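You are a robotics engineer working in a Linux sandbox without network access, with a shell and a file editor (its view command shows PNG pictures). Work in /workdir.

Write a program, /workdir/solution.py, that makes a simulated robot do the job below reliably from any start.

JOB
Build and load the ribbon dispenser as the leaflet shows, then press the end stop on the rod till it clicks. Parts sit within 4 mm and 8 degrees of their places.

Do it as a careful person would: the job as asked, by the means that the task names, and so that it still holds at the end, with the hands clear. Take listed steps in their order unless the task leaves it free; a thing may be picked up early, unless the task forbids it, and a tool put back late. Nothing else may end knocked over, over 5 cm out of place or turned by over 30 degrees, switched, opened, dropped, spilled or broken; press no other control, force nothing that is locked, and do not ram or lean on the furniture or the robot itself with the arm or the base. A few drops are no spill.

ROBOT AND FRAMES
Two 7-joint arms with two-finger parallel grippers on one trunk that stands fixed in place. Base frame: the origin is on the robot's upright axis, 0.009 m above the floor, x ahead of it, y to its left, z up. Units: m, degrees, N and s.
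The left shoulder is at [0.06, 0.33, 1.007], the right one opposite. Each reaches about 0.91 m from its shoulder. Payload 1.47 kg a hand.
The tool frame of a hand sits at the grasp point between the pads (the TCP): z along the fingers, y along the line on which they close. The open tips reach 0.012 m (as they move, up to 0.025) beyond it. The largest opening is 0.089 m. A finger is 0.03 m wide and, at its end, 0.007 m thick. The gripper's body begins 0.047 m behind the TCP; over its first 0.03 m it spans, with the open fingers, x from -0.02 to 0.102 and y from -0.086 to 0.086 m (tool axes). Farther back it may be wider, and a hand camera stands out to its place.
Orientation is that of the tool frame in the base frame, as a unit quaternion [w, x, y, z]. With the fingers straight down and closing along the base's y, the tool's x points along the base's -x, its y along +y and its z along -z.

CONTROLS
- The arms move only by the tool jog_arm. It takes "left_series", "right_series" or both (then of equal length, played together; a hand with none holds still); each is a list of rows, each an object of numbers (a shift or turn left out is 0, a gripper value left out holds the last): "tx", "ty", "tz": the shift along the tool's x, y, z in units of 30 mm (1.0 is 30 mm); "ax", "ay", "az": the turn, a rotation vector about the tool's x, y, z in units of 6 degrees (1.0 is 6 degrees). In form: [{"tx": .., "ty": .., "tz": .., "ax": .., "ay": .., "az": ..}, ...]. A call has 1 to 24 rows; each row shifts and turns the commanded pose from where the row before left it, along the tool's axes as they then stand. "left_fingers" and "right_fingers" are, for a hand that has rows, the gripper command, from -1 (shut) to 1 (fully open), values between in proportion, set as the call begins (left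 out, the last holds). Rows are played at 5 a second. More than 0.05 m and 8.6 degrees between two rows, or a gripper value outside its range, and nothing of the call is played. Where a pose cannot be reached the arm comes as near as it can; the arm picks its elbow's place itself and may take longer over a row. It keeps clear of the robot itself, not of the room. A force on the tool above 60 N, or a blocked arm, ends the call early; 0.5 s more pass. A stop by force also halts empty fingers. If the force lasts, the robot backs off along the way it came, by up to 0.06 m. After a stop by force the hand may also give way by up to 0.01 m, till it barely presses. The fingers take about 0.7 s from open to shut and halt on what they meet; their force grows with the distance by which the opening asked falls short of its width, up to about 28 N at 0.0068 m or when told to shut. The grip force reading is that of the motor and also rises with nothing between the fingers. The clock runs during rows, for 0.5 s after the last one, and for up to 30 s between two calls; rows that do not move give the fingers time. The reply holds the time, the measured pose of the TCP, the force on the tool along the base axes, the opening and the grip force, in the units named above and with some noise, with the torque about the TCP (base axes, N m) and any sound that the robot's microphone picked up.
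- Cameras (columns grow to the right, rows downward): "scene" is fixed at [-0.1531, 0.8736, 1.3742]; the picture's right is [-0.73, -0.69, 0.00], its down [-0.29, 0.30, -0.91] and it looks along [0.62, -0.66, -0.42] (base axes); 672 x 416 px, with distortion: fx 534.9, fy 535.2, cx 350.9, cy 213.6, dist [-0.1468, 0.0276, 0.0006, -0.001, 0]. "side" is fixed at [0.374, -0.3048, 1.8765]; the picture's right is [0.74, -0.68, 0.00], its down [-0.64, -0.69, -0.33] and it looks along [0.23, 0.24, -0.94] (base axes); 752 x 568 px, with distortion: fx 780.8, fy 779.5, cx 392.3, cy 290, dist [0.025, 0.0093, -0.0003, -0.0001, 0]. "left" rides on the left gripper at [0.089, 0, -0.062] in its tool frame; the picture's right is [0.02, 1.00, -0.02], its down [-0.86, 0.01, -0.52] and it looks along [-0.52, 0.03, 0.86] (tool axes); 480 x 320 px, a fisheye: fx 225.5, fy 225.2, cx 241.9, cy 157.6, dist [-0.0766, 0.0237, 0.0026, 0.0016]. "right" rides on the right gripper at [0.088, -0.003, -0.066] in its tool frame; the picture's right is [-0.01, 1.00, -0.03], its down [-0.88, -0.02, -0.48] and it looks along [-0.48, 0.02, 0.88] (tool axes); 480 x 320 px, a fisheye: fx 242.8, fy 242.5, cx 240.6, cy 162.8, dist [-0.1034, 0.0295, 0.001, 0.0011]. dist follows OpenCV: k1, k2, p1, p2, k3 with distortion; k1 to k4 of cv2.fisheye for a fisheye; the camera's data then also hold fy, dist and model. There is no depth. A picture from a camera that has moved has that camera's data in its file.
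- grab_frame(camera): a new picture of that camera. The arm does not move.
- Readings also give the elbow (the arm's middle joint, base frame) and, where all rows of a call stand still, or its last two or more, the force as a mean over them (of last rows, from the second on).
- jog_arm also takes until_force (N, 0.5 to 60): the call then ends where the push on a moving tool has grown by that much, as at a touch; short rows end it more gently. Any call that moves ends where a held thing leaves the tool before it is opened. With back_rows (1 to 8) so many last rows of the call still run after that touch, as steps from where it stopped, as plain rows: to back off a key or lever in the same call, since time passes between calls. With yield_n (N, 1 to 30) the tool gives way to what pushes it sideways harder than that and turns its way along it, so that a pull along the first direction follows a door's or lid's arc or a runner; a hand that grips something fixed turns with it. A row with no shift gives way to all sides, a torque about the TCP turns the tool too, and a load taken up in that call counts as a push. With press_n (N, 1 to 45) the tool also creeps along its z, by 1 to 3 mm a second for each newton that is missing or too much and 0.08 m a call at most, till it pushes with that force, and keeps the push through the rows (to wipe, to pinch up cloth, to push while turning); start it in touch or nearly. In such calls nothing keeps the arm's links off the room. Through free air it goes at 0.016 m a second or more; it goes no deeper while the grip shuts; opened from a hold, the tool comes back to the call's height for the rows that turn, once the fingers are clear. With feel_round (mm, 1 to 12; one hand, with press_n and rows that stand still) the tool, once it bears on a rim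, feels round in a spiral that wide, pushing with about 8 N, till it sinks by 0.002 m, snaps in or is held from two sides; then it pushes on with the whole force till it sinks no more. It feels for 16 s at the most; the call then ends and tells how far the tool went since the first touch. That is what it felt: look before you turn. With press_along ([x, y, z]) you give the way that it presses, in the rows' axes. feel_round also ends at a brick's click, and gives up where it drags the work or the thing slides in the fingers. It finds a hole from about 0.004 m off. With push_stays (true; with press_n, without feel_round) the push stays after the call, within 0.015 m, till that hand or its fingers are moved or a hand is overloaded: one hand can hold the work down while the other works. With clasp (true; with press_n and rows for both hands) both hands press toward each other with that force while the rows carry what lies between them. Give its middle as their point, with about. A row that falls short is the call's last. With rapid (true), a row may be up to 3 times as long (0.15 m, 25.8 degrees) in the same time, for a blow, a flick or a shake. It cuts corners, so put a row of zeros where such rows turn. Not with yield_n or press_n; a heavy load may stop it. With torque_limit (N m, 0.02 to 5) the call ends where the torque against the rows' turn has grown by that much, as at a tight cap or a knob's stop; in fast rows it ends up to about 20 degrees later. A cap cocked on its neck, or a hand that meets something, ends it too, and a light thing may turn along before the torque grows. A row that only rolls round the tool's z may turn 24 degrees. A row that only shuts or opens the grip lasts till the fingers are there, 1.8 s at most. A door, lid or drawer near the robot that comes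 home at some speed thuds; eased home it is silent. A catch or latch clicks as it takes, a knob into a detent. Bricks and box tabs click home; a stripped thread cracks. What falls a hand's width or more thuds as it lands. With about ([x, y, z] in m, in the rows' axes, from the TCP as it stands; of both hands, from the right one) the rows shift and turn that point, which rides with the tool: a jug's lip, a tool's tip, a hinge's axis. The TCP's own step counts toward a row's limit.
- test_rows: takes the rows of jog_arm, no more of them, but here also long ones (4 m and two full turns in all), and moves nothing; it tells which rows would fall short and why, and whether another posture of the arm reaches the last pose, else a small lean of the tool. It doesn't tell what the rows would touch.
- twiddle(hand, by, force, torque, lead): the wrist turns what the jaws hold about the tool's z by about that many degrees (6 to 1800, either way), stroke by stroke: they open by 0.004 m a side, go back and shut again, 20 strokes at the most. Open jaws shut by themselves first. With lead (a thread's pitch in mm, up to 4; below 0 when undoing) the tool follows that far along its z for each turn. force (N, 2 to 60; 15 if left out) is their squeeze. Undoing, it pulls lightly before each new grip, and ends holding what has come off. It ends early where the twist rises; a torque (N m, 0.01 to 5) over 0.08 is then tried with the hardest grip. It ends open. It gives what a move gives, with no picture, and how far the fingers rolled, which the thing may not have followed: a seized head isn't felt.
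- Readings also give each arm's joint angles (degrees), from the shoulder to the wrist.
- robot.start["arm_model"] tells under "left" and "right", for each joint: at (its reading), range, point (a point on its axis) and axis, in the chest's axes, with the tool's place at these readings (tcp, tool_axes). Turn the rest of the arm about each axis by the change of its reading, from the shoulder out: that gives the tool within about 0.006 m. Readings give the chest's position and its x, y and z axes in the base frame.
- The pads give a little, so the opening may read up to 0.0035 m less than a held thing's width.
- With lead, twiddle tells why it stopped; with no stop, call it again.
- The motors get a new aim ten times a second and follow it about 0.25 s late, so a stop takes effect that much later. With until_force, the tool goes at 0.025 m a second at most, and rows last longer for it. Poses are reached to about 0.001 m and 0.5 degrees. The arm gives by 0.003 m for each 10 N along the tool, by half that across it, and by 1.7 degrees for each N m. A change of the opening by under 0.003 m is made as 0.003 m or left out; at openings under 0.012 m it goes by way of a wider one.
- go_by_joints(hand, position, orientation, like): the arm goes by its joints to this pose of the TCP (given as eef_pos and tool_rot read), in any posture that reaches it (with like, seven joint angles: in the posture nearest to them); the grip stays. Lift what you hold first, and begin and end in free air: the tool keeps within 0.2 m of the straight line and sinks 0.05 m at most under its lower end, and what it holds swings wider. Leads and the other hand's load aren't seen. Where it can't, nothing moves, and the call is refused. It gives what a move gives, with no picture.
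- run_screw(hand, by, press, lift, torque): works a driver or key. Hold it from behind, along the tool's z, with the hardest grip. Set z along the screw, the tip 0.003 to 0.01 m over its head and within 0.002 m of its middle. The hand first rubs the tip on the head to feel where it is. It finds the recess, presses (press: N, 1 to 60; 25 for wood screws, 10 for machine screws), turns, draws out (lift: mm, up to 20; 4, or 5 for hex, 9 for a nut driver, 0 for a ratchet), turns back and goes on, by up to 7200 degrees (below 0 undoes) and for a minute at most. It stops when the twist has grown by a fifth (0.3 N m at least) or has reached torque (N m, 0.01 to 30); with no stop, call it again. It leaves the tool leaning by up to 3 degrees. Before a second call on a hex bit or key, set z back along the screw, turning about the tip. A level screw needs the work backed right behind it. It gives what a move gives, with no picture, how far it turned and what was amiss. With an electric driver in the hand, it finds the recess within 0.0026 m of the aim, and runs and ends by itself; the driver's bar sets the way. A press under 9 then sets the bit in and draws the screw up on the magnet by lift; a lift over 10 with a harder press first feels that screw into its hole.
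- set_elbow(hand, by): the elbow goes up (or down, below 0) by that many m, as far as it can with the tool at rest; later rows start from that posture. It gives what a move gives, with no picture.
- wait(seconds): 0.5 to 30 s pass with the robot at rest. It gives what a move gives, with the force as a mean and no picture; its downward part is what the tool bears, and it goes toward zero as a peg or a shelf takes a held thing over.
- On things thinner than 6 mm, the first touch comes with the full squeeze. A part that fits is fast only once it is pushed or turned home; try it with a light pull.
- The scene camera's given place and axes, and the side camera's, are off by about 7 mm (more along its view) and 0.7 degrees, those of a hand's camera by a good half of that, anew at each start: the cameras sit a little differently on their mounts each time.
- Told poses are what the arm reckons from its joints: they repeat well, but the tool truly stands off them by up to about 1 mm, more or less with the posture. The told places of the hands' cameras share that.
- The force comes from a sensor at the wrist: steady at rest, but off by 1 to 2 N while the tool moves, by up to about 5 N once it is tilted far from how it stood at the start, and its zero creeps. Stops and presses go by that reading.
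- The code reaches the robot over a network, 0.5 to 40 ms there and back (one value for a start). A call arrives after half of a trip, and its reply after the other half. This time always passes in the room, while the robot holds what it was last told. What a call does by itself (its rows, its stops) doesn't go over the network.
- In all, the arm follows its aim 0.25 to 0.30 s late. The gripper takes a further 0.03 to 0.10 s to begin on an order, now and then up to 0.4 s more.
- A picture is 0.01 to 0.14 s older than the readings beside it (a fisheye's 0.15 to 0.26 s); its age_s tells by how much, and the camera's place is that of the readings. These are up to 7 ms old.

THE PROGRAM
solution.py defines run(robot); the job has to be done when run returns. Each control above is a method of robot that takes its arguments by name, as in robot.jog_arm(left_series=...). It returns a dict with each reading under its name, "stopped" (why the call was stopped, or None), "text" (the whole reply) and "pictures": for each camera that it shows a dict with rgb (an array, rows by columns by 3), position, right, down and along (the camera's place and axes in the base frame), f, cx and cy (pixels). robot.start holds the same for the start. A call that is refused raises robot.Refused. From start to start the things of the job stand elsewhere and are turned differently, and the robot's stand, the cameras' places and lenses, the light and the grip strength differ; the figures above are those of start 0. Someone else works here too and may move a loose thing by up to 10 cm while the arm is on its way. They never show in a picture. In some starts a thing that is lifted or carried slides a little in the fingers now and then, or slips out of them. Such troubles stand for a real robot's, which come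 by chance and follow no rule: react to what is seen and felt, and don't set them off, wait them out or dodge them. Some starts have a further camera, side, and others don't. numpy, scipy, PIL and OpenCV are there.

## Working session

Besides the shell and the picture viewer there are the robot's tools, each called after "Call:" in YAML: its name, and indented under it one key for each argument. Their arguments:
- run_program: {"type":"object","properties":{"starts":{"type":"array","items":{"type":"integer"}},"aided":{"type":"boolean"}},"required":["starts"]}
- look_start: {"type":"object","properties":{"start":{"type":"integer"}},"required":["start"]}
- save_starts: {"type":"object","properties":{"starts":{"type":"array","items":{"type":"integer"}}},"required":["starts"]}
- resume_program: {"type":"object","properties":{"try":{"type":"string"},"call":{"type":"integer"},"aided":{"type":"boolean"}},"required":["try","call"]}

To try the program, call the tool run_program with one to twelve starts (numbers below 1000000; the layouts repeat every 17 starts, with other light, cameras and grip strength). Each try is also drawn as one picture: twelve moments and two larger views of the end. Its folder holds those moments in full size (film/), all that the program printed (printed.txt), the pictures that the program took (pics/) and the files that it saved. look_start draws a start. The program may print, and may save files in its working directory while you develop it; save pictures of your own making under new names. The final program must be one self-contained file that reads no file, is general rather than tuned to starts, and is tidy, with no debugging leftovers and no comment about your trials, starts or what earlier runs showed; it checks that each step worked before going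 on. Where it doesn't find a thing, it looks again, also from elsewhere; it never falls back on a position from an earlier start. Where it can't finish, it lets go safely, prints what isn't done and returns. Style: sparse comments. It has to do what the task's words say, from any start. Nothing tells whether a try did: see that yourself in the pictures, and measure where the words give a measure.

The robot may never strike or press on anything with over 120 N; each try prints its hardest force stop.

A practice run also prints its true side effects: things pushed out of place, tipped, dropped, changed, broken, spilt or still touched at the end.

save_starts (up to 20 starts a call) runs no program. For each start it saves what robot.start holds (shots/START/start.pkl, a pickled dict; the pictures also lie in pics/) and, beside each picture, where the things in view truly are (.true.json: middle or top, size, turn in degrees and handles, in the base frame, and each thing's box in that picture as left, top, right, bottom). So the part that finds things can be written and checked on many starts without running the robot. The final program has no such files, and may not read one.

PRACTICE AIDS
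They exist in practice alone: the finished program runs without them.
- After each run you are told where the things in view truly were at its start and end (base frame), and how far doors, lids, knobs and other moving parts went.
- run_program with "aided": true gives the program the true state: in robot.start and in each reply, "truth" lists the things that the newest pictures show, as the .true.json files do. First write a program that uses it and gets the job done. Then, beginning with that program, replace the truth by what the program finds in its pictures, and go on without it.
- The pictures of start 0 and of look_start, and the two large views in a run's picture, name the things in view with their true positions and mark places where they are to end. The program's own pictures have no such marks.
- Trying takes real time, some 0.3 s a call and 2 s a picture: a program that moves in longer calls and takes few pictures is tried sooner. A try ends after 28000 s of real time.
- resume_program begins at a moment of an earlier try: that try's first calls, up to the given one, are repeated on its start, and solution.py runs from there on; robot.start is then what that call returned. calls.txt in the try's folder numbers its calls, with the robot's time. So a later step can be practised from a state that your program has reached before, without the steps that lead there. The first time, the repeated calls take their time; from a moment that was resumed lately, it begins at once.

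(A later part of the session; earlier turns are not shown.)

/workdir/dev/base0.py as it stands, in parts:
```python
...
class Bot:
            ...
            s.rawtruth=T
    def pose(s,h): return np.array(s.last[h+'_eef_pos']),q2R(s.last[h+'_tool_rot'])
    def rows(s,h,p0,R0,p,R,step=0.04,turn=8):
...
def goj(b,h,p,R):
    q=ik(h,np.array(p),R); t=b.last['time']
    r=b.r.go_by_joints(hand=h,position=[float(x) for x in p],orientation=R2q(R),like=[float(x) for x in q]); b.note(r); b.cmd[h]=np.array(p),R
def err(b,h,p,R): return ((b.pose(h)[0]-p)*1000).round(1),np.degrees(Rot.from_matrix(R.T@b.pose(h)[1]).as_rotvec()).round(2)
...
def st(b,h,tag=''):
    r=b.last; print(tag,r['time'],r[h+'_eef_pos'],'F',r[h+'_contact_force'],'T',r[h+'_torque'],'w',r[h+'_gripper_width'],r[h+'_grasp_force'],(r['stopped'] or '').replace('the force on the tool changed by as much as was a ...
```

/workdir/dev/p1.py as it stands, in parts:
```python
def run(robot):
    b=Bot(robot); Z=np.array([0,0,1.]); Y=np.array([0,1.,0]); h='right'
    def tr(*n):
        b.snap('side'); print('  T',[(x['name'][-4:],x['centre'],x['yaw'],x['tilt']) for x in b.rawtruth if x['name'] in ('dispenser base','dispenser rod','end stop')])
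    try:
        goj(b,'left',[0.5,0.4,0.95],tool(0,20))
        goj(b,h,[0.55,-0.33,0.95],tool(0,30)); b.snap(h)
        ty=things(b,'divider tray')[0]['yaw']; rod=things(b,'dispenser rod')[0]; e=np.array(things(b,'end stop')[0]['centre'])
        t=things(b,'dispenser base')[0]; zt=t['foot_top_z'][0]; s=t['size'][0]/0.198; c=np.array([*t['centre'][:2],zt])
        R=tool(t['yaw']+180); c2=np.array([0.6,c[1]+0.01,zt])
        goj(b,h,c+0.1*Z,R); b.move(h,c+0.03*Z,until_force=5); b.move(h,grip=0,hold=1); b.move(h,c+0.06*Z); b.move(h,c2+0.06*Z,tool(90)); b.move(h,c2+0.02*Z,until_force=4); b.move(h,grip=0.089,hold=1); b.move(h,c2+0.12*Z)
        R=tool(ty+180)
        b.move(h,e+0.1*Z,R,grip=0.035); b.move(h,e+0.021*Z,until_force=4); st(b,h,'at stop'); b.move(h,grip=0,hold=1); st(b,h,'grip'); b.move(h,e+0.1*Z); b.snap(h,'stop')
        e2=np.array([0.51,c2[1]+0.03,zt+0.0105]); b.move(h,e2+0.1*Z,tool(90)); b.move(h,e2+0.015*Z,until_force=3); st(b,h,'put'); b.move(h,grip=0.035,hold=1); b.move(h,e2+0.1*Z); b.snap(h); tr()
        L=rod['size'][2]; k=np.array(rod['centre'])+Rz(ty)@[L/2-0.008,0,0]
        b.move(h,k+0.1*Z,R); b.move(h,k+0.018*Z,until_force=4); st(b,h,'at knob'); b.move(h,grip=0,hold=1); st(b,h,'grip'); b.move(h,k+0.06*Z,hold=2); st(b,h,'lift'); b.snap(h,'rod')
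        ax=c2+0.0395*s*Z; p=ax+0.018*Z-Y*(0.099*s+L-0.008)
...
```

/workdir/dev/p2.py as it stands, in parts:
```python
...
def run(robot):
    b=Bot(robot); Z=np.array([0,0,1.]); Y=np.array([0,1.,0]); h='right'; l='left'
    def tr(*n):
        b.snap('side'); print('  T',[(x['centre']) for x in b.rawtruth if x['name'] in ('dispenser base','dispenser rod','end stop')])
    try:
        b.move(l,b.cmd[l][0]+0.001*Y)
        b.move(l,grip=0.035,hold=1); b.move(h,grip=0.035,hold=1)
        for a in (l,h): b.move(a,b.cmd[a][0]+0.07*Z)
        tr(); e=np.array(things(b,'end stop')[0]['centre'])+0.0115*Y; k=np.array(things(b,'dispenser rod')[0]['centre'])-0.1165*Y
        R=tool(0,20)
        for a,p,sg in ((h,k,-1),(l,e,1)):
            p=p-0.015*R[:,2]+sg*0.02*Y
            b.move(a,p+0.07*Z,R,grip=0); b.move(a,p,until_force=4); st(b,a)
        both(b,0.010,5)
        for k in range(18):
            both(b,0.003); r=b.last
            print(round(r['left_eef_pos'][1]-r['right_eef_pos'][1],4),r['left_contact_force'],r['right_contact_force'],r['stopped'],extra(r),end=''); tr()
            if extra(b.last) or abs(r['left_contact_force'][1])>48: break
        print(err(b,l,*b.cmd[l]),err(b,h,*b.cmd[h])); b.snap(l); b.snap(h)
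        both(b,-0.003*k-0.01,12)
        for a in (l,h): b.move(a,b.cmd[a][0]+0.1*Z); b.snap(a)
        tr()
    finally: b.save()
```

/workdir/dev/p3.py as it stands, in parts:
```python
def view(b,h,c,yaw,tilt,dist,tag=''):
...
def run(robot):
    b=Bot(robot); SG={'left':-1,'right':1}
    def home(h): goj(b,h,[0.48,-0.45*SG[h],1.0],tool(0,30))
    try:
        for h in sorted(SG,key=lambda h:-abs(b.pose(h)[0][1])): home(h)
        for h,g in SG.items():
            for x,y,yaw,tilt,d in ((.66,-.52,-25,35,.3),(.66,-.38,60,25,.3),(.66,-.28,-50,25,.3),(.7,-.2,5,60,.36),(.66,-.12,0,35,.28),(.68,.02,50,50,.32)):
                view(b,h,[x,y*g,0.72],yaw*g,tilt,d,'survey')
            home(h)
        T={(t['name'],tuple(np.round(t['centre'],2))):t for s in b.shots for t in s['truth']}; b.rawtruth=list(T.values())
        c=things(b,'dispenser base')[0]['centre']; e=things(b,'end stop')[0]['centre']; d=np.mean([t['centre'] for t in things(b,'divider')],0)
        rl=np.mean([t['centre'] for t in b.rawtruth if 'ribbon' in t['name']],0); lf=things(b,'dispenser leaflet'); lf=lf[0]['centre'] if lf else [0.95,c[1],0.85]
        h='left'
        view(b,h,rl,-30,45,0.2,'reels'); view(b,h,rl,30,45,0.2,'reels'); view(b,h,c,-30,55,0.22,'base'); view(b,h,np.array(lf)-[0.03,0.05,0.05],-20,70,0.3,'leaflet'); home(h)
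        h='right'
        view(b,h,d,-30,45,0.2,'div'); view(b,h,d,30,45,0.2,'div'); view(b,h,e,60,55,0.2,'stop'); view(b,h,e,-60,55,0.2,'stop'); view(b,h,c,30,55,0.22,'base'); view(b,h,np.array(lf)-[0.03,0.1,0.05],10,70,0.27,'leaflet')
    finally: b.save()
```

View /workdir/v/a.png

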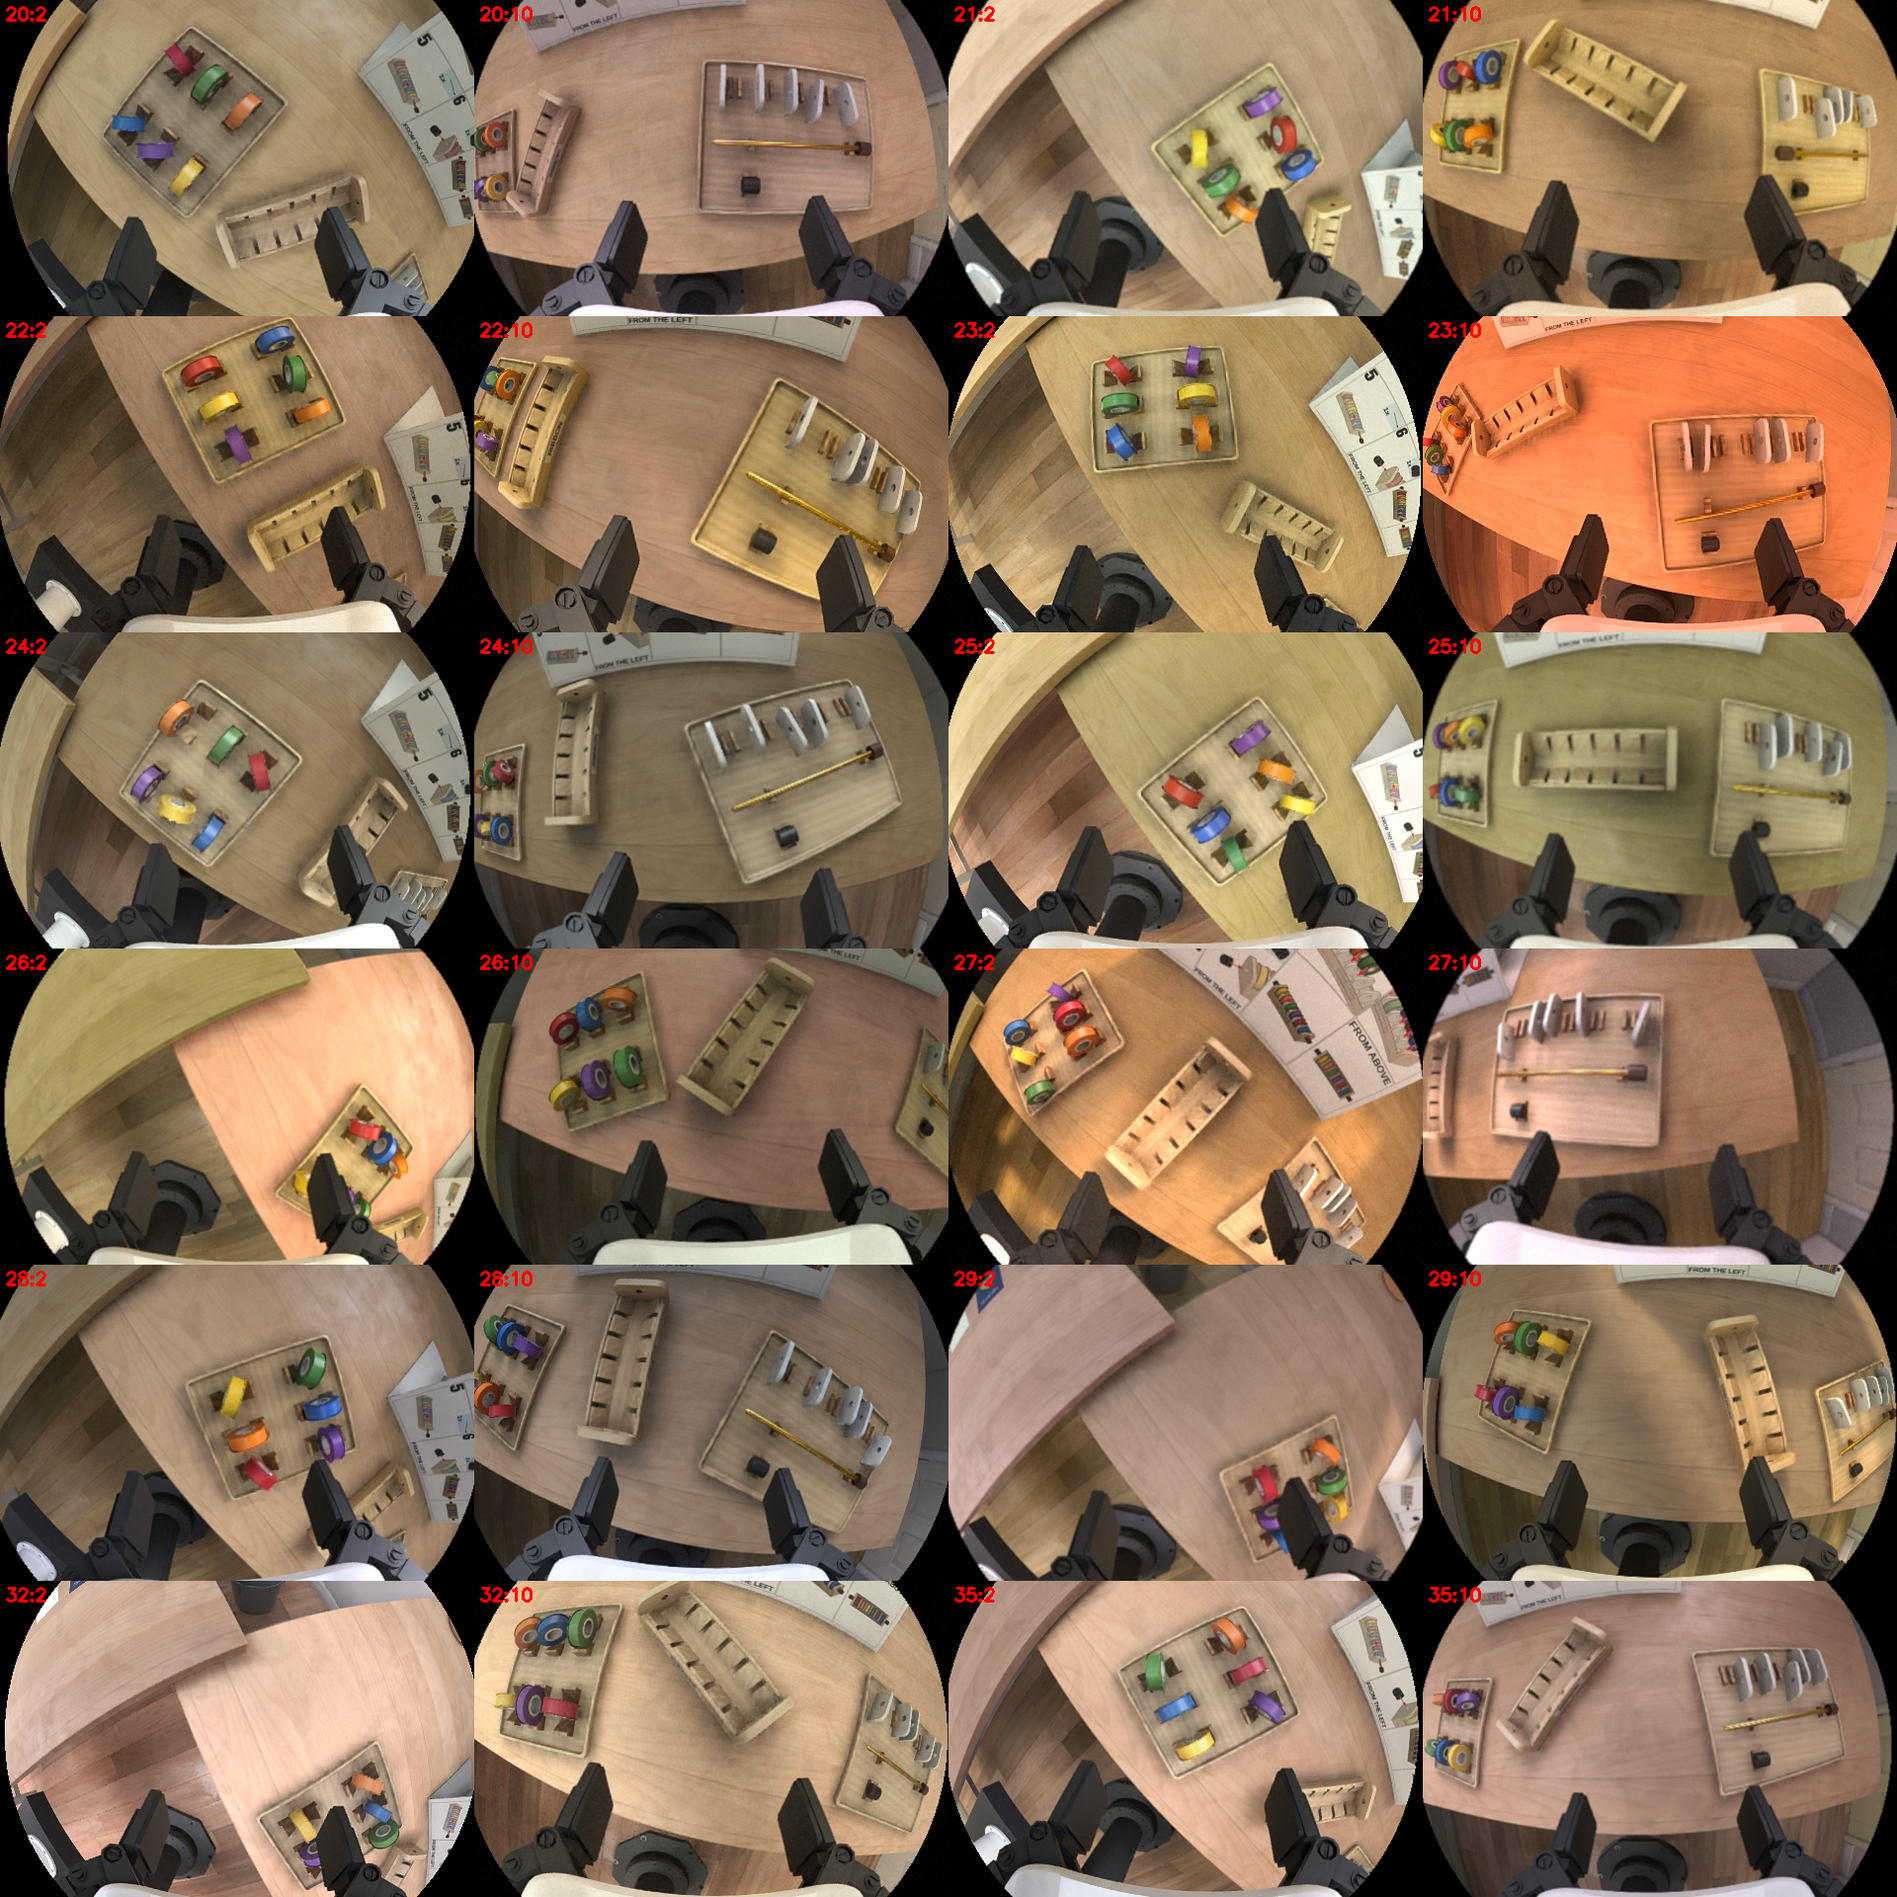

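```bash
mkdir -p /workdir/src; cd /workdir
cat > src/10_geom.py <<'E'
"""Build and load the ribbon dispenser that the leaflet shows.

Lengths are in mm, angles in degrees, and poses are 4 x 4 matrices in the base frame.
"""
import itertools

import cv2
import numpy as np
from scipy.optimize import least_squares, linear_sum_assignment
from scipy.spatial.transform import Rotation

inv, norm = np.linalg.inv, np.linalg.norm
UP = np.array([0.0, 0.0, 1.0])


class Trouble(Exception):
    """A step did not work."""


# ---------------------------------------------------------------- geometry

def frame(origin=(0, 0, 0), axes=np.eye(3)):
    pose = np.eye(4)
    pose[:3, :3], pose[:3, 3] = axes[:3, :3], origin
    return pose


def shift(x=0.0, y=0.0, z=0.0):
    return frame((x, y, z))


def turn(axis, angle):
    i, j = {'x': (1, 2), 'y': (2, 0), 'z': (0, 1)}[axis]
    c, s = np.cos(np.radians(angle)), np.sin(np.radians(angle))
    pose = np.eye(4)
    pose[i, i], pose[i, j], pose[j, i], pose[j, j] = c, -s, s, c
    return pose


def motion(six):
    return frame(six[:3], cv2.Rodrigues(np.radians(six[3:6]))[0])


def six_of(pose):
    return np.r_[pose[:3, 3], Rotation.from_matrix(pose[:3, :3]).as_rotvec(degrees=True)]


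def apply(pose, points):
    return np.asarray(points, float) @ pose[:3, :3].T + pose[:3, 3]


def unit(vectors):
    return vectors / (norm(vectors, axis=-1, keepdims=True) + 1e-12)


def wrap(angle, period=360):
    return (angle + period / 2) % period - period / 2


def heading(vector):
    return np.degrees(np.arctan2(vector[1], vector[0]))


def grid(*ranges):
    return np.stack(np.meshgrid(*ranges, indexing='ij'), -1).reshape(-1, len(ranges)).astype(float)


def span(reach, step):
    return np.arange(-int(reach / step), int(reach / step) + 1) * step


E
cat > src/20_shapes.py <<'E'
# ---------------------------------------------------------------- shapes
# Each part's x axis runs along the rod toward the knob. Sizes are nominal and get scaled.

AXLE = 39.5
PITCH = 31.0
BASE_END = 99.0
DIVIDER_FOOT, DIVIDER_TOP = -27.5, 14.5
REEL_RADIUS = 26.0
ROD_TIP, KNOB_START, KNOB_END = -116.0, 92.5, 116.0
STOP_END = 11.5


def oblong(y0, y1, z0, z1):
    return np.array([(y0, z0), (y1, z0), (y1, z1), (y0, z1)], float)


def arc(radius, y=0.0, z=0.0, start=0, end=345):
    angles = np.radians(np.arange(start, end + 1, 15))
    return np.c_[y + radius * np.cos(angles), z + radius * np.sin(angles)]


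def arch(half, foot, top, radius):
    return np.r_[[(-half, foot), (half, foot)], arc(radius, half - radius, top - radius, 0, 90),
                 arc(radius, radius - half, top - radius, 90, 180)]


class Shape:
    """Convex prisms, with samples (point, tangent, two normals, smooth) of their edges."""

    def __init__(self, step):
        self.step, self.firsts = step, []
        self.edges, self.planes, self.corners = np.zeros((0, 13)), np.zeros((0, 4)), np.zeros((0, 3))

    def line(self, a, b, first, second, smooth=False):
        a, b = np.array(a, float), np.array(b, float)
        count = max(1, round(norm(b - a) / self.step))
        points = a + np.outer((np.arange(count) + 0.5) / count, b - a)
        rest = np.tile(np.r_[unit(b - a), first, second, smooth], (count, 1))
        self.edges = np.r_[self.edges, np.c_[points, rest]]
        return self

    def mark(self, outline, x, facing):
        for a, b in zip(outline, np.roll(outline, -1, 0)):
            self.line((x, *a), (x, *b), (facing, 0, 0), (facing, 0, 0))
        return self

    def prism(self, outline, x0, x1, caps=True, sides=True):
        following = np.roll(outline, -1, 0)
        normals = unit((following - outline)[:, ::-1] * (1, -1))
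        normals *= np.sign(normals[0] @ (outline[0] - outline.mean(0)))
        walls = np.c_[np.zeros(len(outline)), normals, (normals * outline).sum(1)]
        self.firsts.append(len(self.planes))
        self.planes = np.r_[self.planes, walls, [(-1, 0, 0, -x0), (1, 0, 0, x1)]]
        self.corners = np.r_[self.corners, [(x, *a) for x in (x0, x1) for a in outline]]
        for a, b, wall, before in zip(outline, following, walls[:, :3], np.roll(walls[:, :3], 1, 0)):
            if caps:
                self.line((x0, *a), (x0, *b), wall, (-1, 0, 0))
                self.line((x1, *a), (x1, *b), wall, (1, 0, 0))
            if sides:
                self.line((x0, *a), (x1, *a), wall, before, wall @ before > 0.9)
        return self

    def blocks(self, points, eye):
        room = self.planes[:, 3] - 0.3 - points @ self.planes[:, :3].T
        rate = (eye - points) @ self.planes[:, :3].T + 1e-9
        enter = np.maximum.reduceat(np.where(rate < 0, room / rate, 0), self.firsts, 1)
        leave = np.minimum.reduceat(np.where(rate > 0, room / rate, 1), self.firsts, 1)
        return (enter < leave).any(1)

    def distance(self, points):
        beyond = points @ self.planes[:, :3].T - self.planes[:, 3]
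        return np.maximum.reduceat(beyond, self.firsts, 1).min(1)


def base_shape():
    shape, inner = Shape(4), BASE_END - 8.5
    for side in (-1, 1):
        shape.prism(arch(35.5, 0, 56, 12), *sorted((side * inner, side * BASE_END)))
        shape.mark(arc(4.5, 0, AXLE)[::2], side * BASE_END, side)
        shape.mark(arc(4.5, 0, AXLE)[::2], side * inner, -side)
        shape.prism(oblong(side * 31, side * 35.5, 0, 31), -inner, inner, caps=False)
        for bay in range(-3, 3):
            ends = bay * PITCH + 3.1, (bay + 1) * PITCH - 3.1
            wedge = np.array([(9, 11.5), (28, 28), (31, 28), (31, 11.5)]) * (side, 1)
            shape.prism(wedge, *ends, caps=False, sides=False)
            for x in ends:
                if abs(x) < 2.5 * PITCH:
                    shape.line((x, *wedge[0]), (x, *wedge[1]), UP, UP)
    return shape.prism(oblong(-31, 31, 0, 11.5), -inner, inner, caps=False, sides=False)


def tray_shape(length, width):
    shape, x, y = Shape(8), length / 2, width / 2
    for side in (-1, 1):
        shape.prism(oblong(side * y, side * (y - 4), 0, 20.5), -x, x, caps=False)
        shape.prism(oblong(-y, y, 0, 20.5), *sorted((side * x, side * (x - 4))), sides=False)
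    return shape.prism(oblong(-y, y, -1, 4.5), 1 - x, x - 1, caps=False, sides=False)


def gripper_shape(opening):
    shape, tip = Shape(5), tip_reach(opening)
    for side in (-1, 1):
        finger = np.array([(0, tip), (7, tip), (13, tip - 16), (13, tip - 50), (0, tip - 50)])
        shape.prism((finger + (opening / 2, 0)) * (side, 1), -15, 15)
        links = [(opening / 2, tip - 45), (opening / 2 + 22, tip - 45), (opening / 2 + 42, -70), (10, -70)]
        shape.prism(np.array(links) * (side, 1), -18, 18)
    return shape.prism(oblong(-60, 60, -200, -66), -35, 38)


def tip_reach(opening):
    return np.interp(opening, (0, 15, 30, 50, 70, 89), (24.4, 25.4, 25, 23, 19, 12.5))


BASE = base_shape()
DIVIDER = Shape(3).prism(arch(29.5, DIVIDER_FOOT, DIVIDER_TOP, 13), -2.85, 2.85)
DIVIDER.mark(arc(4.5)[::2], -2.85, -1).mark(arc(4.5)[::2], 2.85, 1)
REEL = Shape(3).prism(arc(REEL_RADIUS), -8.75, 8.75).mark(arc(14), -8.75, -1).mark(arc(14), 8.75, 1)
ROD = Shape(4).prism(arc(3.5), ROD_TIP + 4, KNOB_START, caps=False).prism(arc(10.5), KNOB_START, KNOB_END)
STOP = Shape(2.5).prism(arc(10.5), -STOP_END, STOP_END)
TRAYS = tray_shape(182, 211), tray_shape(269, 211)


class Body:
    def __init__(self, shape=None, pose=np.eye(4), scale=1.0, name=''):
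        self.shape, self.pose, self.scale, self.name = shape, pose, scale, name

    @property
    def centre(self):
        return self.pose[:3, 3]

    @property
    def axis(self):
        return self.pose[:3, 0]

    def at(self, pose):
        return Body(self.shape, pose, self.scale, self.name)

    def outer(self, points):
        return apply(self.pose, np.multiply(points, self.scale))

    def inner(self, points):
        return (points - self.centre) @ self.pose[:3, :3] / self.scale

    def blocks(self, points, eye):
        points, eye = self.inner(points), self.inner(eye)
        near = eye @ eye - (unit(points - eye) @ eye) ** 2 < (self.shape.corners ** 2).sum(1).max()
        if near.any():
            near[near] = self.shape.blocks(points[near], eye)
        return near

    def distance(self, points):
        return self.shape.distance(self.inner(points)) * self.scale


E
cat > src/30_camera.py <<'E'
# ---------------------------------------------------------------- cameras

def sample(image, pixels, mode=cv2.INTER_LINEAR):
    return cv2.remap(image, np.asarray(pixels, np.float32), None, mode)


def blur(image, sigma):
    return cv2.GaussianBlur(image, (0, 0), sigma)


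def edge_field(image, faint):
    """Thin edges as doubled-angle vectors whose length levels off above the slope `faint`."""
    gx, gy = (cv2.Sobel(image, cv2.CV_32F, *order, scale=0.125) for order in ((1, 0), (0, 1)))
    field = np.dstack([(gx * gx - gy * gy).mean(2), (2 * gx * gy).mean(2)])
    power = norm(field, axis=2)
    angle = np.arctan2(field[..., 1], field[..., 0]) / 2
    across = np.dstack([np.cos(angle), np.sin(angle)])
    pixels = np.dstack(np.indices(power.shape)[::-1])
    crest = (power >= sample(power, pixels + across)) & (power >= sample(power, pixels - across))
    return field * (crest / (power + faint ** 2))[..., None].astype(np.float32)


class Camera(Body):
    """The pose is the camera's offset from where it is told to sit."""
    white = np.ones(3, np.float32)


class Shot:
    def __init__(self, picture, camera, grippers):
        self.camera, self.grippers, self.play = camera, grippers, Body()
        u, _, vt = np.linalg.svd(np.c_[picture['right'], picture['down'], picture['along']])
        self.told = frame(np.multiply(picture['position'], 1000), u @ vt)
        self.focal = np.array([picture['f'], picture['fy']])
        self.middle = np.array([picture['cx'], picture['cy']])
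        self.lens = np.r_[np.asarray(picture['dist'])[::-1], 1]
        self.rgb = np.ascontiguousarray(picture['rgb'], np.uint8)
        self.image = blur(self.rgb.astype(np.float32), 0.6)
        radius = norm(np.dstack(np.indices(self.rgb.shape[:2])[::-1]) - self.middle, axis=2)
        lit = np.percentile(radius[self.image.max(2) > 25], 99.8) - 4
        self.valid = np.pad((radius < lit)[3:-3, 3:-3], 3).astype(np.float32)
        self.faint = 0.025 * float(np.median(self.image[radius < 150]))
        self.edges = edge_field(self.image, self.faint) * self.valid[..., None]

    @property
    def pose(self):
        return self.told @ self.camera.pose @ self.play.pose

    def project(self, points):
        local = apply(inv(self.pose), points)
        radius = np.hypot(local[..., 0], local[..., 1]) + 1e-9
        angle = np.arctan2(radius, local[..., 2])
        bent = angle * np.polyval(self.lens, np.minimum(angle, 1.4) ** 2)
        return local[..., :2] * (bent / radius)[..., None] * self.focal + self.middle

    def linearise(self, points):
        pixels = self.project(points[:, None] + np.eye(4, 3) * 0.1)
        return pixels[:, 3], (pixels[:, :3] - pixels[:, 3:]) * 10

    def rays(self, pixels):
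        """Directions in the camera's own axes."""
        plane = (pixels - self.middle) / self.focal
        angles = np.linspace(0, 1.4, 500)
        angle = np.interp(norm(plane, axis=-1), angles * np.polyval(self.lens, angles ** 2), angles)[..., None]
        return np.concatenate([unit(plane) * np.sin(angle), np.cos(angle)], -1)

    def sees(self, points, bodies=()):
        column, row = np.clip(self.project(points), 0, np.array(self.valid.shape[::-1]) - 1).astype(int).T
        seen, eye = self.valid[row, column] > 0, self.pose[:3, 3]
        for body in (*self.grippers, *bodies):
            seen[seen] = ~body.blocks(points[seen], eye)
        return seen

    def outline(self, body, others):
        """Points and tangents of the body's edges that are in view."""
        edges = body.shape.edges
        toward = body.inner(self.pose[:3, 3]) - edges[:, :3]
        first, second = ((toward * edges[:, k:k + 3]).sum(1) > 0 for k in (6, 9))
        edges = edges[np.where(edges[:, 12] > 0, first ^ second, first | second)]
        points = body.outer(edges[:, :3])
        seen = self.sees(points, [body, *others])
        return points[seen], edges[seen, 3:6] @ body.pose[:3, :3].T


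E
cat > src/35_calib.py <<'E'
def tie_points(shots):
    """Features that two pictures share: the pairs of shots and the pairs of rays."""
    sift = cv2.SIFT_create(contrastThreshold=0.012, enable_precise_upscale=True)
    features = []
    for shot in shots:
        keys, codes = sift.detectAndCompute(cv2.cvtColor(shot.rgb, cv2.COLOR_RGB2GRAY), None)
        rays = shot.rays(np.array([key.pt for key in keys]))
        keep = shot.sees(apply(shot.pose, rays * 250)) & np.array([key.size < 12 for key in keys])
        features.append((rays[keep], np.sqrt(codes / codes.sum(1, keepdims=True))[keep]))
    pairs, rays = [], []
    for i, j in itertools.combinations(range(len(shots)), 2):
        if min(len(features[i][0]), len(features[j][0])) < 2:
            continue
        for best, second in cv2.BFMatcher().knnMatch(features[i][1], features[j][1], k=2):
            if best.distance < 0.75 * second.distance:
                pairs.append((i, j))
                rays.append((features[i][0][best.queryIdx], features[j][0][best.trainIdx]))
    return np.array(pairs), np.array(rays)


def intersect(shots, pairs, rays):
    """Where each pair of rays meets, by how many pixels it misses, and whether that tells much."""
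    poses = np.array([shot.pose for shot in shots])[pairs]
    a, b = np.einsum('nkij,nkj->kni', poses[..., :3, :3], rays)
    baseline, normal = poses[:, 1, :3, 3] - poses[:, 0, :3, 3], np.cross(a, b)
    levers = np.cross(baseline, [b, a])
    depths = (levers * normal).sum(2) / ((normal ** 2).sum(1) + 1e-12)
    miss = (normal * baseline).sum(1) / np.sqrt((levers ** 2).sum((0, 2)) + 1e-9) * shots[0].focal[0]
    return poses[:, 0, :3, 3] + a * depths[0, :, None], miss, (depths.min(0) > 130) & (depths.max(0) < 4000)


def calibrate(shots, cameras):
    """Find how the cameras sit on their mounts; returns the points that were seen twice."""
    pairs, rays = tie_points(shots)
    spread = np.array([3, 3, 3, 0.3, 0.3, 0.3])

    def misses(offsets, keep):
        for camera, six in zip(cameras, offsets.reshape(-1, 6)):
            camera.pose = motion(six * spread)
        miss = intersect(shots, pairs[keep], rays[keep])[1]
        return np.r_[np.sign(miss) * np.sqrt(np.log1p((miss / limit * 6) ** 2)), offsets]

    offsets = np.zeros(6 * len(cameras))
    for limit in (9, 2.5):
        _, miss, sound = intersect(shots, pairs, rays)
        offsets = least_squares(misses, offsets, args=(sound & (abs(miss) < limit),), max_nfev=25).x
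    points, miss, sound = intersect(shots, pairs, rays)
    return points[sound & (abs(miss) < 0.8)]


E
cat > src/40_fit.py <<'E'
# ---------------------------------------------------------------- fitting shapes to pictures

def image_normals(tangents, slopes):
    return unit(np.einsum('ni,nij->nj', tangents, slopes))[:, ::-1] * (1, -1)


def nearest_edges(shot, pixels, normals, reach):
    """Distance along each normal to the likeliest edge, and how clear that edge is."""
    steps = span(2 * reach + 2, 0.5)
    across = pixels[:, None] + steps[:, None] * normals[:, None]
    along = (normals[:, ::-1] * (1, -1))[:, None]
    strip = sum(sample(shot.image, across + k * along, cv2.INTER_CUBIC) for k in (-1, 0, 1)) / 3
    slope = np.sqrt(((strip[:, 2:] - strip[:, :-2]) ** 2).mean(2))
    before, here, after, steps = slope[:, :-2], slope[:, 1:-1], slope[:, 2:], steps[2:-2]
    clear = (here >= before) * (here > after) * here ** 2 / (here ** 2 + shot.faint ** 2)
    best = np.arange(len(pixels)), np.argmax(clear * here ** 0.25 * np.exp(-0.5 * (steps / reach) ** 2), 1)
    between = 0.25 * (after - before)[best] / np.maximum((2 * here - before - after)[best], 1e-6)
    return steps[best[1]] + np.clip(between, -0.25, 0.25), clear[best]


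def adjust(freedom, shots, others=(), reaches=(2, 2, 1.5, 1, 1, 1)):
    """Move bodies onto the edges in the pictures; returns each one's share of edges found.

    `freedom` gives each body's, camera's or shot's expected error: shifts, turns, percent of size.
    """
    slots = {body: slice(7 * k, 7 * k + 7) for k, body in enumerate(freedom)}
    spread = np.concatenate([np.r_[errors, 0][:7] for errors in freedom.values()]).astype(float)
    parts = [body for body in freedom if body.shape]
    total = np.zeros(len(spread))
    for reach in reaches:
        matrix, vector = np.eye(len(spread)), -total
        tally = {part: np.array([0.0, 10.0]) for part in parts}
        for shot, part in itertools.product(shots, parts):
            points, tangents = shot.outline(part, {*parts, *others} - {part})
            if len(points) < 3:
                continue
            pixels, slopes = shot.linearise(points)
            normals = image_normals(tangents, slopes)
            miss, clear = nearest_edges(shot, pixels, normals, reach)
            gain = np.einsum('nij,nj->ni', slopes, normals)
            rows = np.zeros((len(points), len(spread)))
            for body, pose, sign in ((part, part.pose, 1), (shot.camera, shot.pose, -1), (shot.play, shot.pose, -1)):
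                if body in slots:
                    lever, push = (points - pose[:3, 3]) @ pose[:3, :3], sign * gain @ pose[:3, :3]
                    rows[:, slots[body]] = np.c_[push, np.radians(np.cross(lever, push)), (lever * push).sum(1) / 100]
            rows *= spread
            weighted = rows.T * clear / (1 + (miss / reach) ** 2) ** 2
            matrix, vector = matrix + weighted @ rows, vector + weighted @ miss
            tally[part] += clear @ np.exp(-miss ** 2), len(miss)
        step = np.linalg.solve(matrix, vector)
        total += step
        for body, slot in slots.items():
            change = (step * spread)[slot]
            body.pose, body.scale = body.pose @ motion(change), body.scale * (1 + change[6] / 100)
    return [found / count for found, count in tally.values()]


E
cat > dev/lab.py <<'E'
import glob,pickle,time,sys
exec(compile(''.join(open(f).read() for f in sorted(glob.glob('/workdir/src/*.py'))),'/workdir/dev/all.py','exec'))
open('/workdir/dev/all.py','w').write(''.join(open(f).read() for f in sorted(glob.glob('/workdir/src/*.py'))))
np.set_printoptions(precision=2,suppress=True,linewidth=170)
cv2.setNumThreads(1)
def tcp_of(r,h):
    q=r[h+'_tool_rot']; return frame(np.array(r[h+'_eef_pos'])*1000,Rotation.from_quat([*q[1:],q[0]]).as_matrix())
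_g={}
def gshape(w):
    w=round(w)
    if w not in _g: _g[w]=gripper_shape(w)
    return _g[w]
def load(run,idx=None):
    D=pickle.load(open(f'/workdir/runs/{run}/shots.pkl','rb')); cams={h:Camera() for h in('left','right')}; S=[]
    for i,d in enumerate(D):
        if idx is not None and i not in idx: continue
        s=Shot(d,cams[d['cam']],[Body(gshape(d['read'][h+'_gripper_width']*1000),tcp_of(d['read'],h)) for h in cams]); s.d=d; s.i=i; s.tag=d['tag']; S.append(s)
    return S,cams
def truth_bodies(S):
    out=[]
    T=[t for s in S for t in s.d['truth'] or []]; sc=[t['size'][0]/.198 for t in T if t['name']=='dispenser base']; sc=sc[0] if sc else 1
    for t in T:
        b=truth_body(t,sc)
        if b and not any(o.name==b.name and (b.name!='divider' or norm(o.centre-b.centre)<8) for o in out): out.append(b)
    return out
def truth_body(t,sc):
    c=np.array(t['centre'])*1000.; n=t['name']; y=t['yaw']; z0=t['foot_top_z'][0]*1000
    if n=='dispenser base': b=Body(BASE,frame([c[0],c[1],(z0+c[2]-28*sc)/2],turn('z',y)),sc,'base')
    elif n=='divider': b=Body(DIVIDER,frame(c+[0,0,-(DIVIDER_FOOT+DIVIDER_TOP)/2*sc],turn('z',y)),sc,'divider')
    elif 'ribbon' in n: b=Body(REEL,frame(c,turn('z',y)),sc,n.split()[0])
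    elif n=='dispenser rod': b=Body(ROD,frame(c,turn('z',y)),sc,'rod')
    elif n=='end stop': b=Body(STOP,frame(c,turn('z',y)),sc,'stop')
    elif 'tray' in n: b=Body(TRAYS[n!='reel tray'],frame([c[0],c[1],z0],turn('z',y)),sc,n)
    else: return None
    b.t=t; return b
def draw(s,B,k=3,box=None,dots=True,found=False):
    im=cv2.resize(s.rgb[:,:,::-1],None,fx=k,fy=k,interpolation=cv2.INTER_CUBIC); allp=[]
    for b in B:
        p,t=s.outline(b,[o for o in B if o is not b])
        if len(p)==0: continue
        uv=s.project(p); allp.append(uv)
        if dots:
            for u in (uv+.5)*k-.5: cv2.circle(im,(int(round(u[0])),int(round(u[1]))),1,(255,0,0),-1)
    if box:
        c=(np.vstack(allp[:1]).min(0)+np.vstack(allp[:1]).max(0))/2*k if allp else np.array([240,160])*k
        im=cv2.getRectSubPix(im,box,(float(int(c[0]))+.5,float(int(c[1]))+.5))
    cv2.putText(im,f'{getattr(s,"i","")} {getattr(s,"tag","")}',(4,16),0,.5,(0,0,255),1)
    return im
def sheet(ims,n,name='a'):
    ims=list(ims)
    while len(ims)%n: ims.append(ims[0]*0)
    cv2.imwrite(f'/workdir/v/{name}.png',np.vstack([np.hstack(ims[i:i+n]) for i in range(0,len(ims),n)]))
R12=[f'012_start{n}' for n in (20,21,22,23,24,25,26,27,28,29,32,35)]
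E
cat > /tmp/a.py <<'E'
exec(open('/workdir/dev/lab.py').read())
for run in R12:
    S,cams=load(run); V=[s for s in S if s.tag in('survey',)]
    t=time.time(); cloud=calibrate(V,list(cams.values())); t1=time.time()-t
    c0=[six_of(c.pose) for c in cams.values()]
    B=truth_bodies(V); base=[b for b in B if b.name=='base'][0]; T=base.pose.copy(); sc=base.scale
    t=time.time(); q=adjust({base:[5,5,5,0,0,3,2]},V,B)
    print(run,len(cloud),round(t1,1),round(time.time()-t,2),c0[0],c0[1],'base',base.centre-T[:3,3],six_of(inv(T)@base.pose)[5].round(2),round(base.scale/sc,4),np.round(q,2))
E
python /tmp/a.py
```

```text
012_start20 1089 1.6 0.2 [ 1.78  1.33 -1.52  0.12  0.05  0.5 ] [ 2.88 -3.24 -0.6  -0.16 -0.33  0.18] base [ 1.35 -0.26  2.34] 0.39 0.9923 [0.55]
012_start21 944 1.6 0.2 [ 4.41 -1.96 -7.53 -0.24  0.01  0.28] [ 0.6   0.32 -1.51  0.13  0.06 -0.19] base [ 0.34 -1.19  3.42] 0.3 0.9974 [0.56]
012_start22 810 1.3 0.2 [-3.37 -0.25 -3.37 -0.02  0.06 -0.3 ] [-2.08 -2.92  5.01 -0.54  0.04 -0.49] base [-0.11  0.55  1.16] 0.42 0.9957 [0.64]
012_start23 895 1.3 0.22 [ 3.17  4.69  2.19 -0.06  0.18 -0.26] [-1.2  -1.5  -6.4  -0.12 -0.26 -0.08] base [-0.19  0.    0.8 ] -0.1 0.9942 [0.69]
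012_start24 1330 1.4 0.2 [-2.35 -0.43 -5.36  0.05 -0.34 -0.03] [-0.95 -6.76 -2.6  -0.17 -0.51 -0.14] base [1.54 0.48 2.48] -0.41 1.0002 [0.61]
012_start25 809 1.4 0.19 [ 1.79  6.42 -2.12  0.67  0.12  0.04] [ 5.88 -2.72 -0.56 -0.33  0.07  0.19] base [-0.4   0.09  0.79] -0.02 0.9931 [0.57]
012_start26 606 1.4 0.2 [ -1.57  -1.06 -15.75  -0.22   0.08   0.15] [-0.32  5.68 -9.95  1.12  0.53 -0.67] base [-1.06 -0.9   1.58] 0.09 0.9925 [0.6]
012_start27 1131 1.9 0.19 [ 2.34  3.31 -5.53  0.16  0.27  0.39] [ 6.67 -1.45 -9.32 -0.38 -0.37  0.39] base [ 0.46 -1.5   1.54] -0.4 1.0008 [0.55]
012_start28 836 1.3 0.22 [ 3.82  3.02 -4.12  0.61  0.09 -0.25] [ 2.9  -0.15 -8.74  0.11  0.16  0.17] base [-0.96  0.33  0.53] -0.49 0.9982 [0.57]
012_start29 1038 1.3 0.19 [-3.84  3.89  0.23 -0.33  0.53  0.18] [ 3.22 -4.02  0.31 -0.52 -0.08  0.23] base [0.5  0.24 2.01] 0.54 0.9949 [0.63]
012_start32 683 1.4 0.19 [-2.38  0.97 -1.69 -0.04  0.29 -0.2 ] [-0.66  2.46  2.31 -0.37  0.13 -0.25] base [-0.97  1.16  0.35] 0.12 0.9877 [0.58]
012_start35 1095 1.3 0.2 [ 2.86  7.64  7.92  0.12 -0.35  0.47] [  0.38  -3.31 -11.89  -0.49  -0.14  -0.74] base [-0.79  0.95  1.72] -0.38 0.9924 [0.57]
```

```bash
cd /workdir; cat > /tmp/a.py <<'E'
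exec(open('/workdir/dev/lab.py').read())
S,cams=load('004_start14'); calibrate(S,list(cams.values())); print([six_of(c.pose) for c in cams.values()])
B=truth_bodies(S); base=[b for b in B if b.name=='base'][0]; T=base.pose.copy(); sc=base.scale
V=[s for s in S if norm(s.pose[:3,3]-base.centre)<300 and s.sees(base.outer([[0,0,20]]))[0]]
print([(s.i,int(norm(s.pose[:3,3]-base.centre))) for s in V])
q=adjust({base:[5,5,5,0,0,3,2],**{s.play:[.5,.5,.5,.1,.1,.1] for s in V}},V,B)
print(base.centre-T[:3,3],base.scale/sc,sc,q); 
for s in V: print(s.i,six_of(s.play.pose))
sheet([draw(S[i],[base],3,(960,520)) for i in (1,4,5,7)],2)
E
python /tmp/a.py
```

```text
[array([-1.52,  3.79, -8.96,  0.5 , -0.06, -0.3 ]), array([ 2.8 , -4.58,  0.87, -0.16,  0.35,  0.26])]
[(1, 190), (2, 186), (3, 197), (4, 242), (5, 226), (6, 246), (7, 268), (8, 201)]
[ 0.15 -0.42  1.15] 0.9923779782315242 1.0 [np.float64(0.6960430324581898)]
1 [-0.19  0.2   0.59 -0.03 -0.02  0.  ]
2 [-0.48  0.02  0.34 -0.01 -0.1  -0.06]
3 [ 0.07  0.23  0.49  0.04  0.   -0.02]
4 [ 0.29 -0.16  0.64  0.06  0.05  0.04]
5 [ 0.07  0.01 -0.06  0.01  0.04 -0.  ]
6 [ 0.11  0.26 -0.35 -0.01  0.01 -0.02]
7 [ 0.03 -0.36 -0.37  0.11  0.04  0.07]
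8 [-0.5   0.1  -1.1  -0.   -0.05 -0.04]
```

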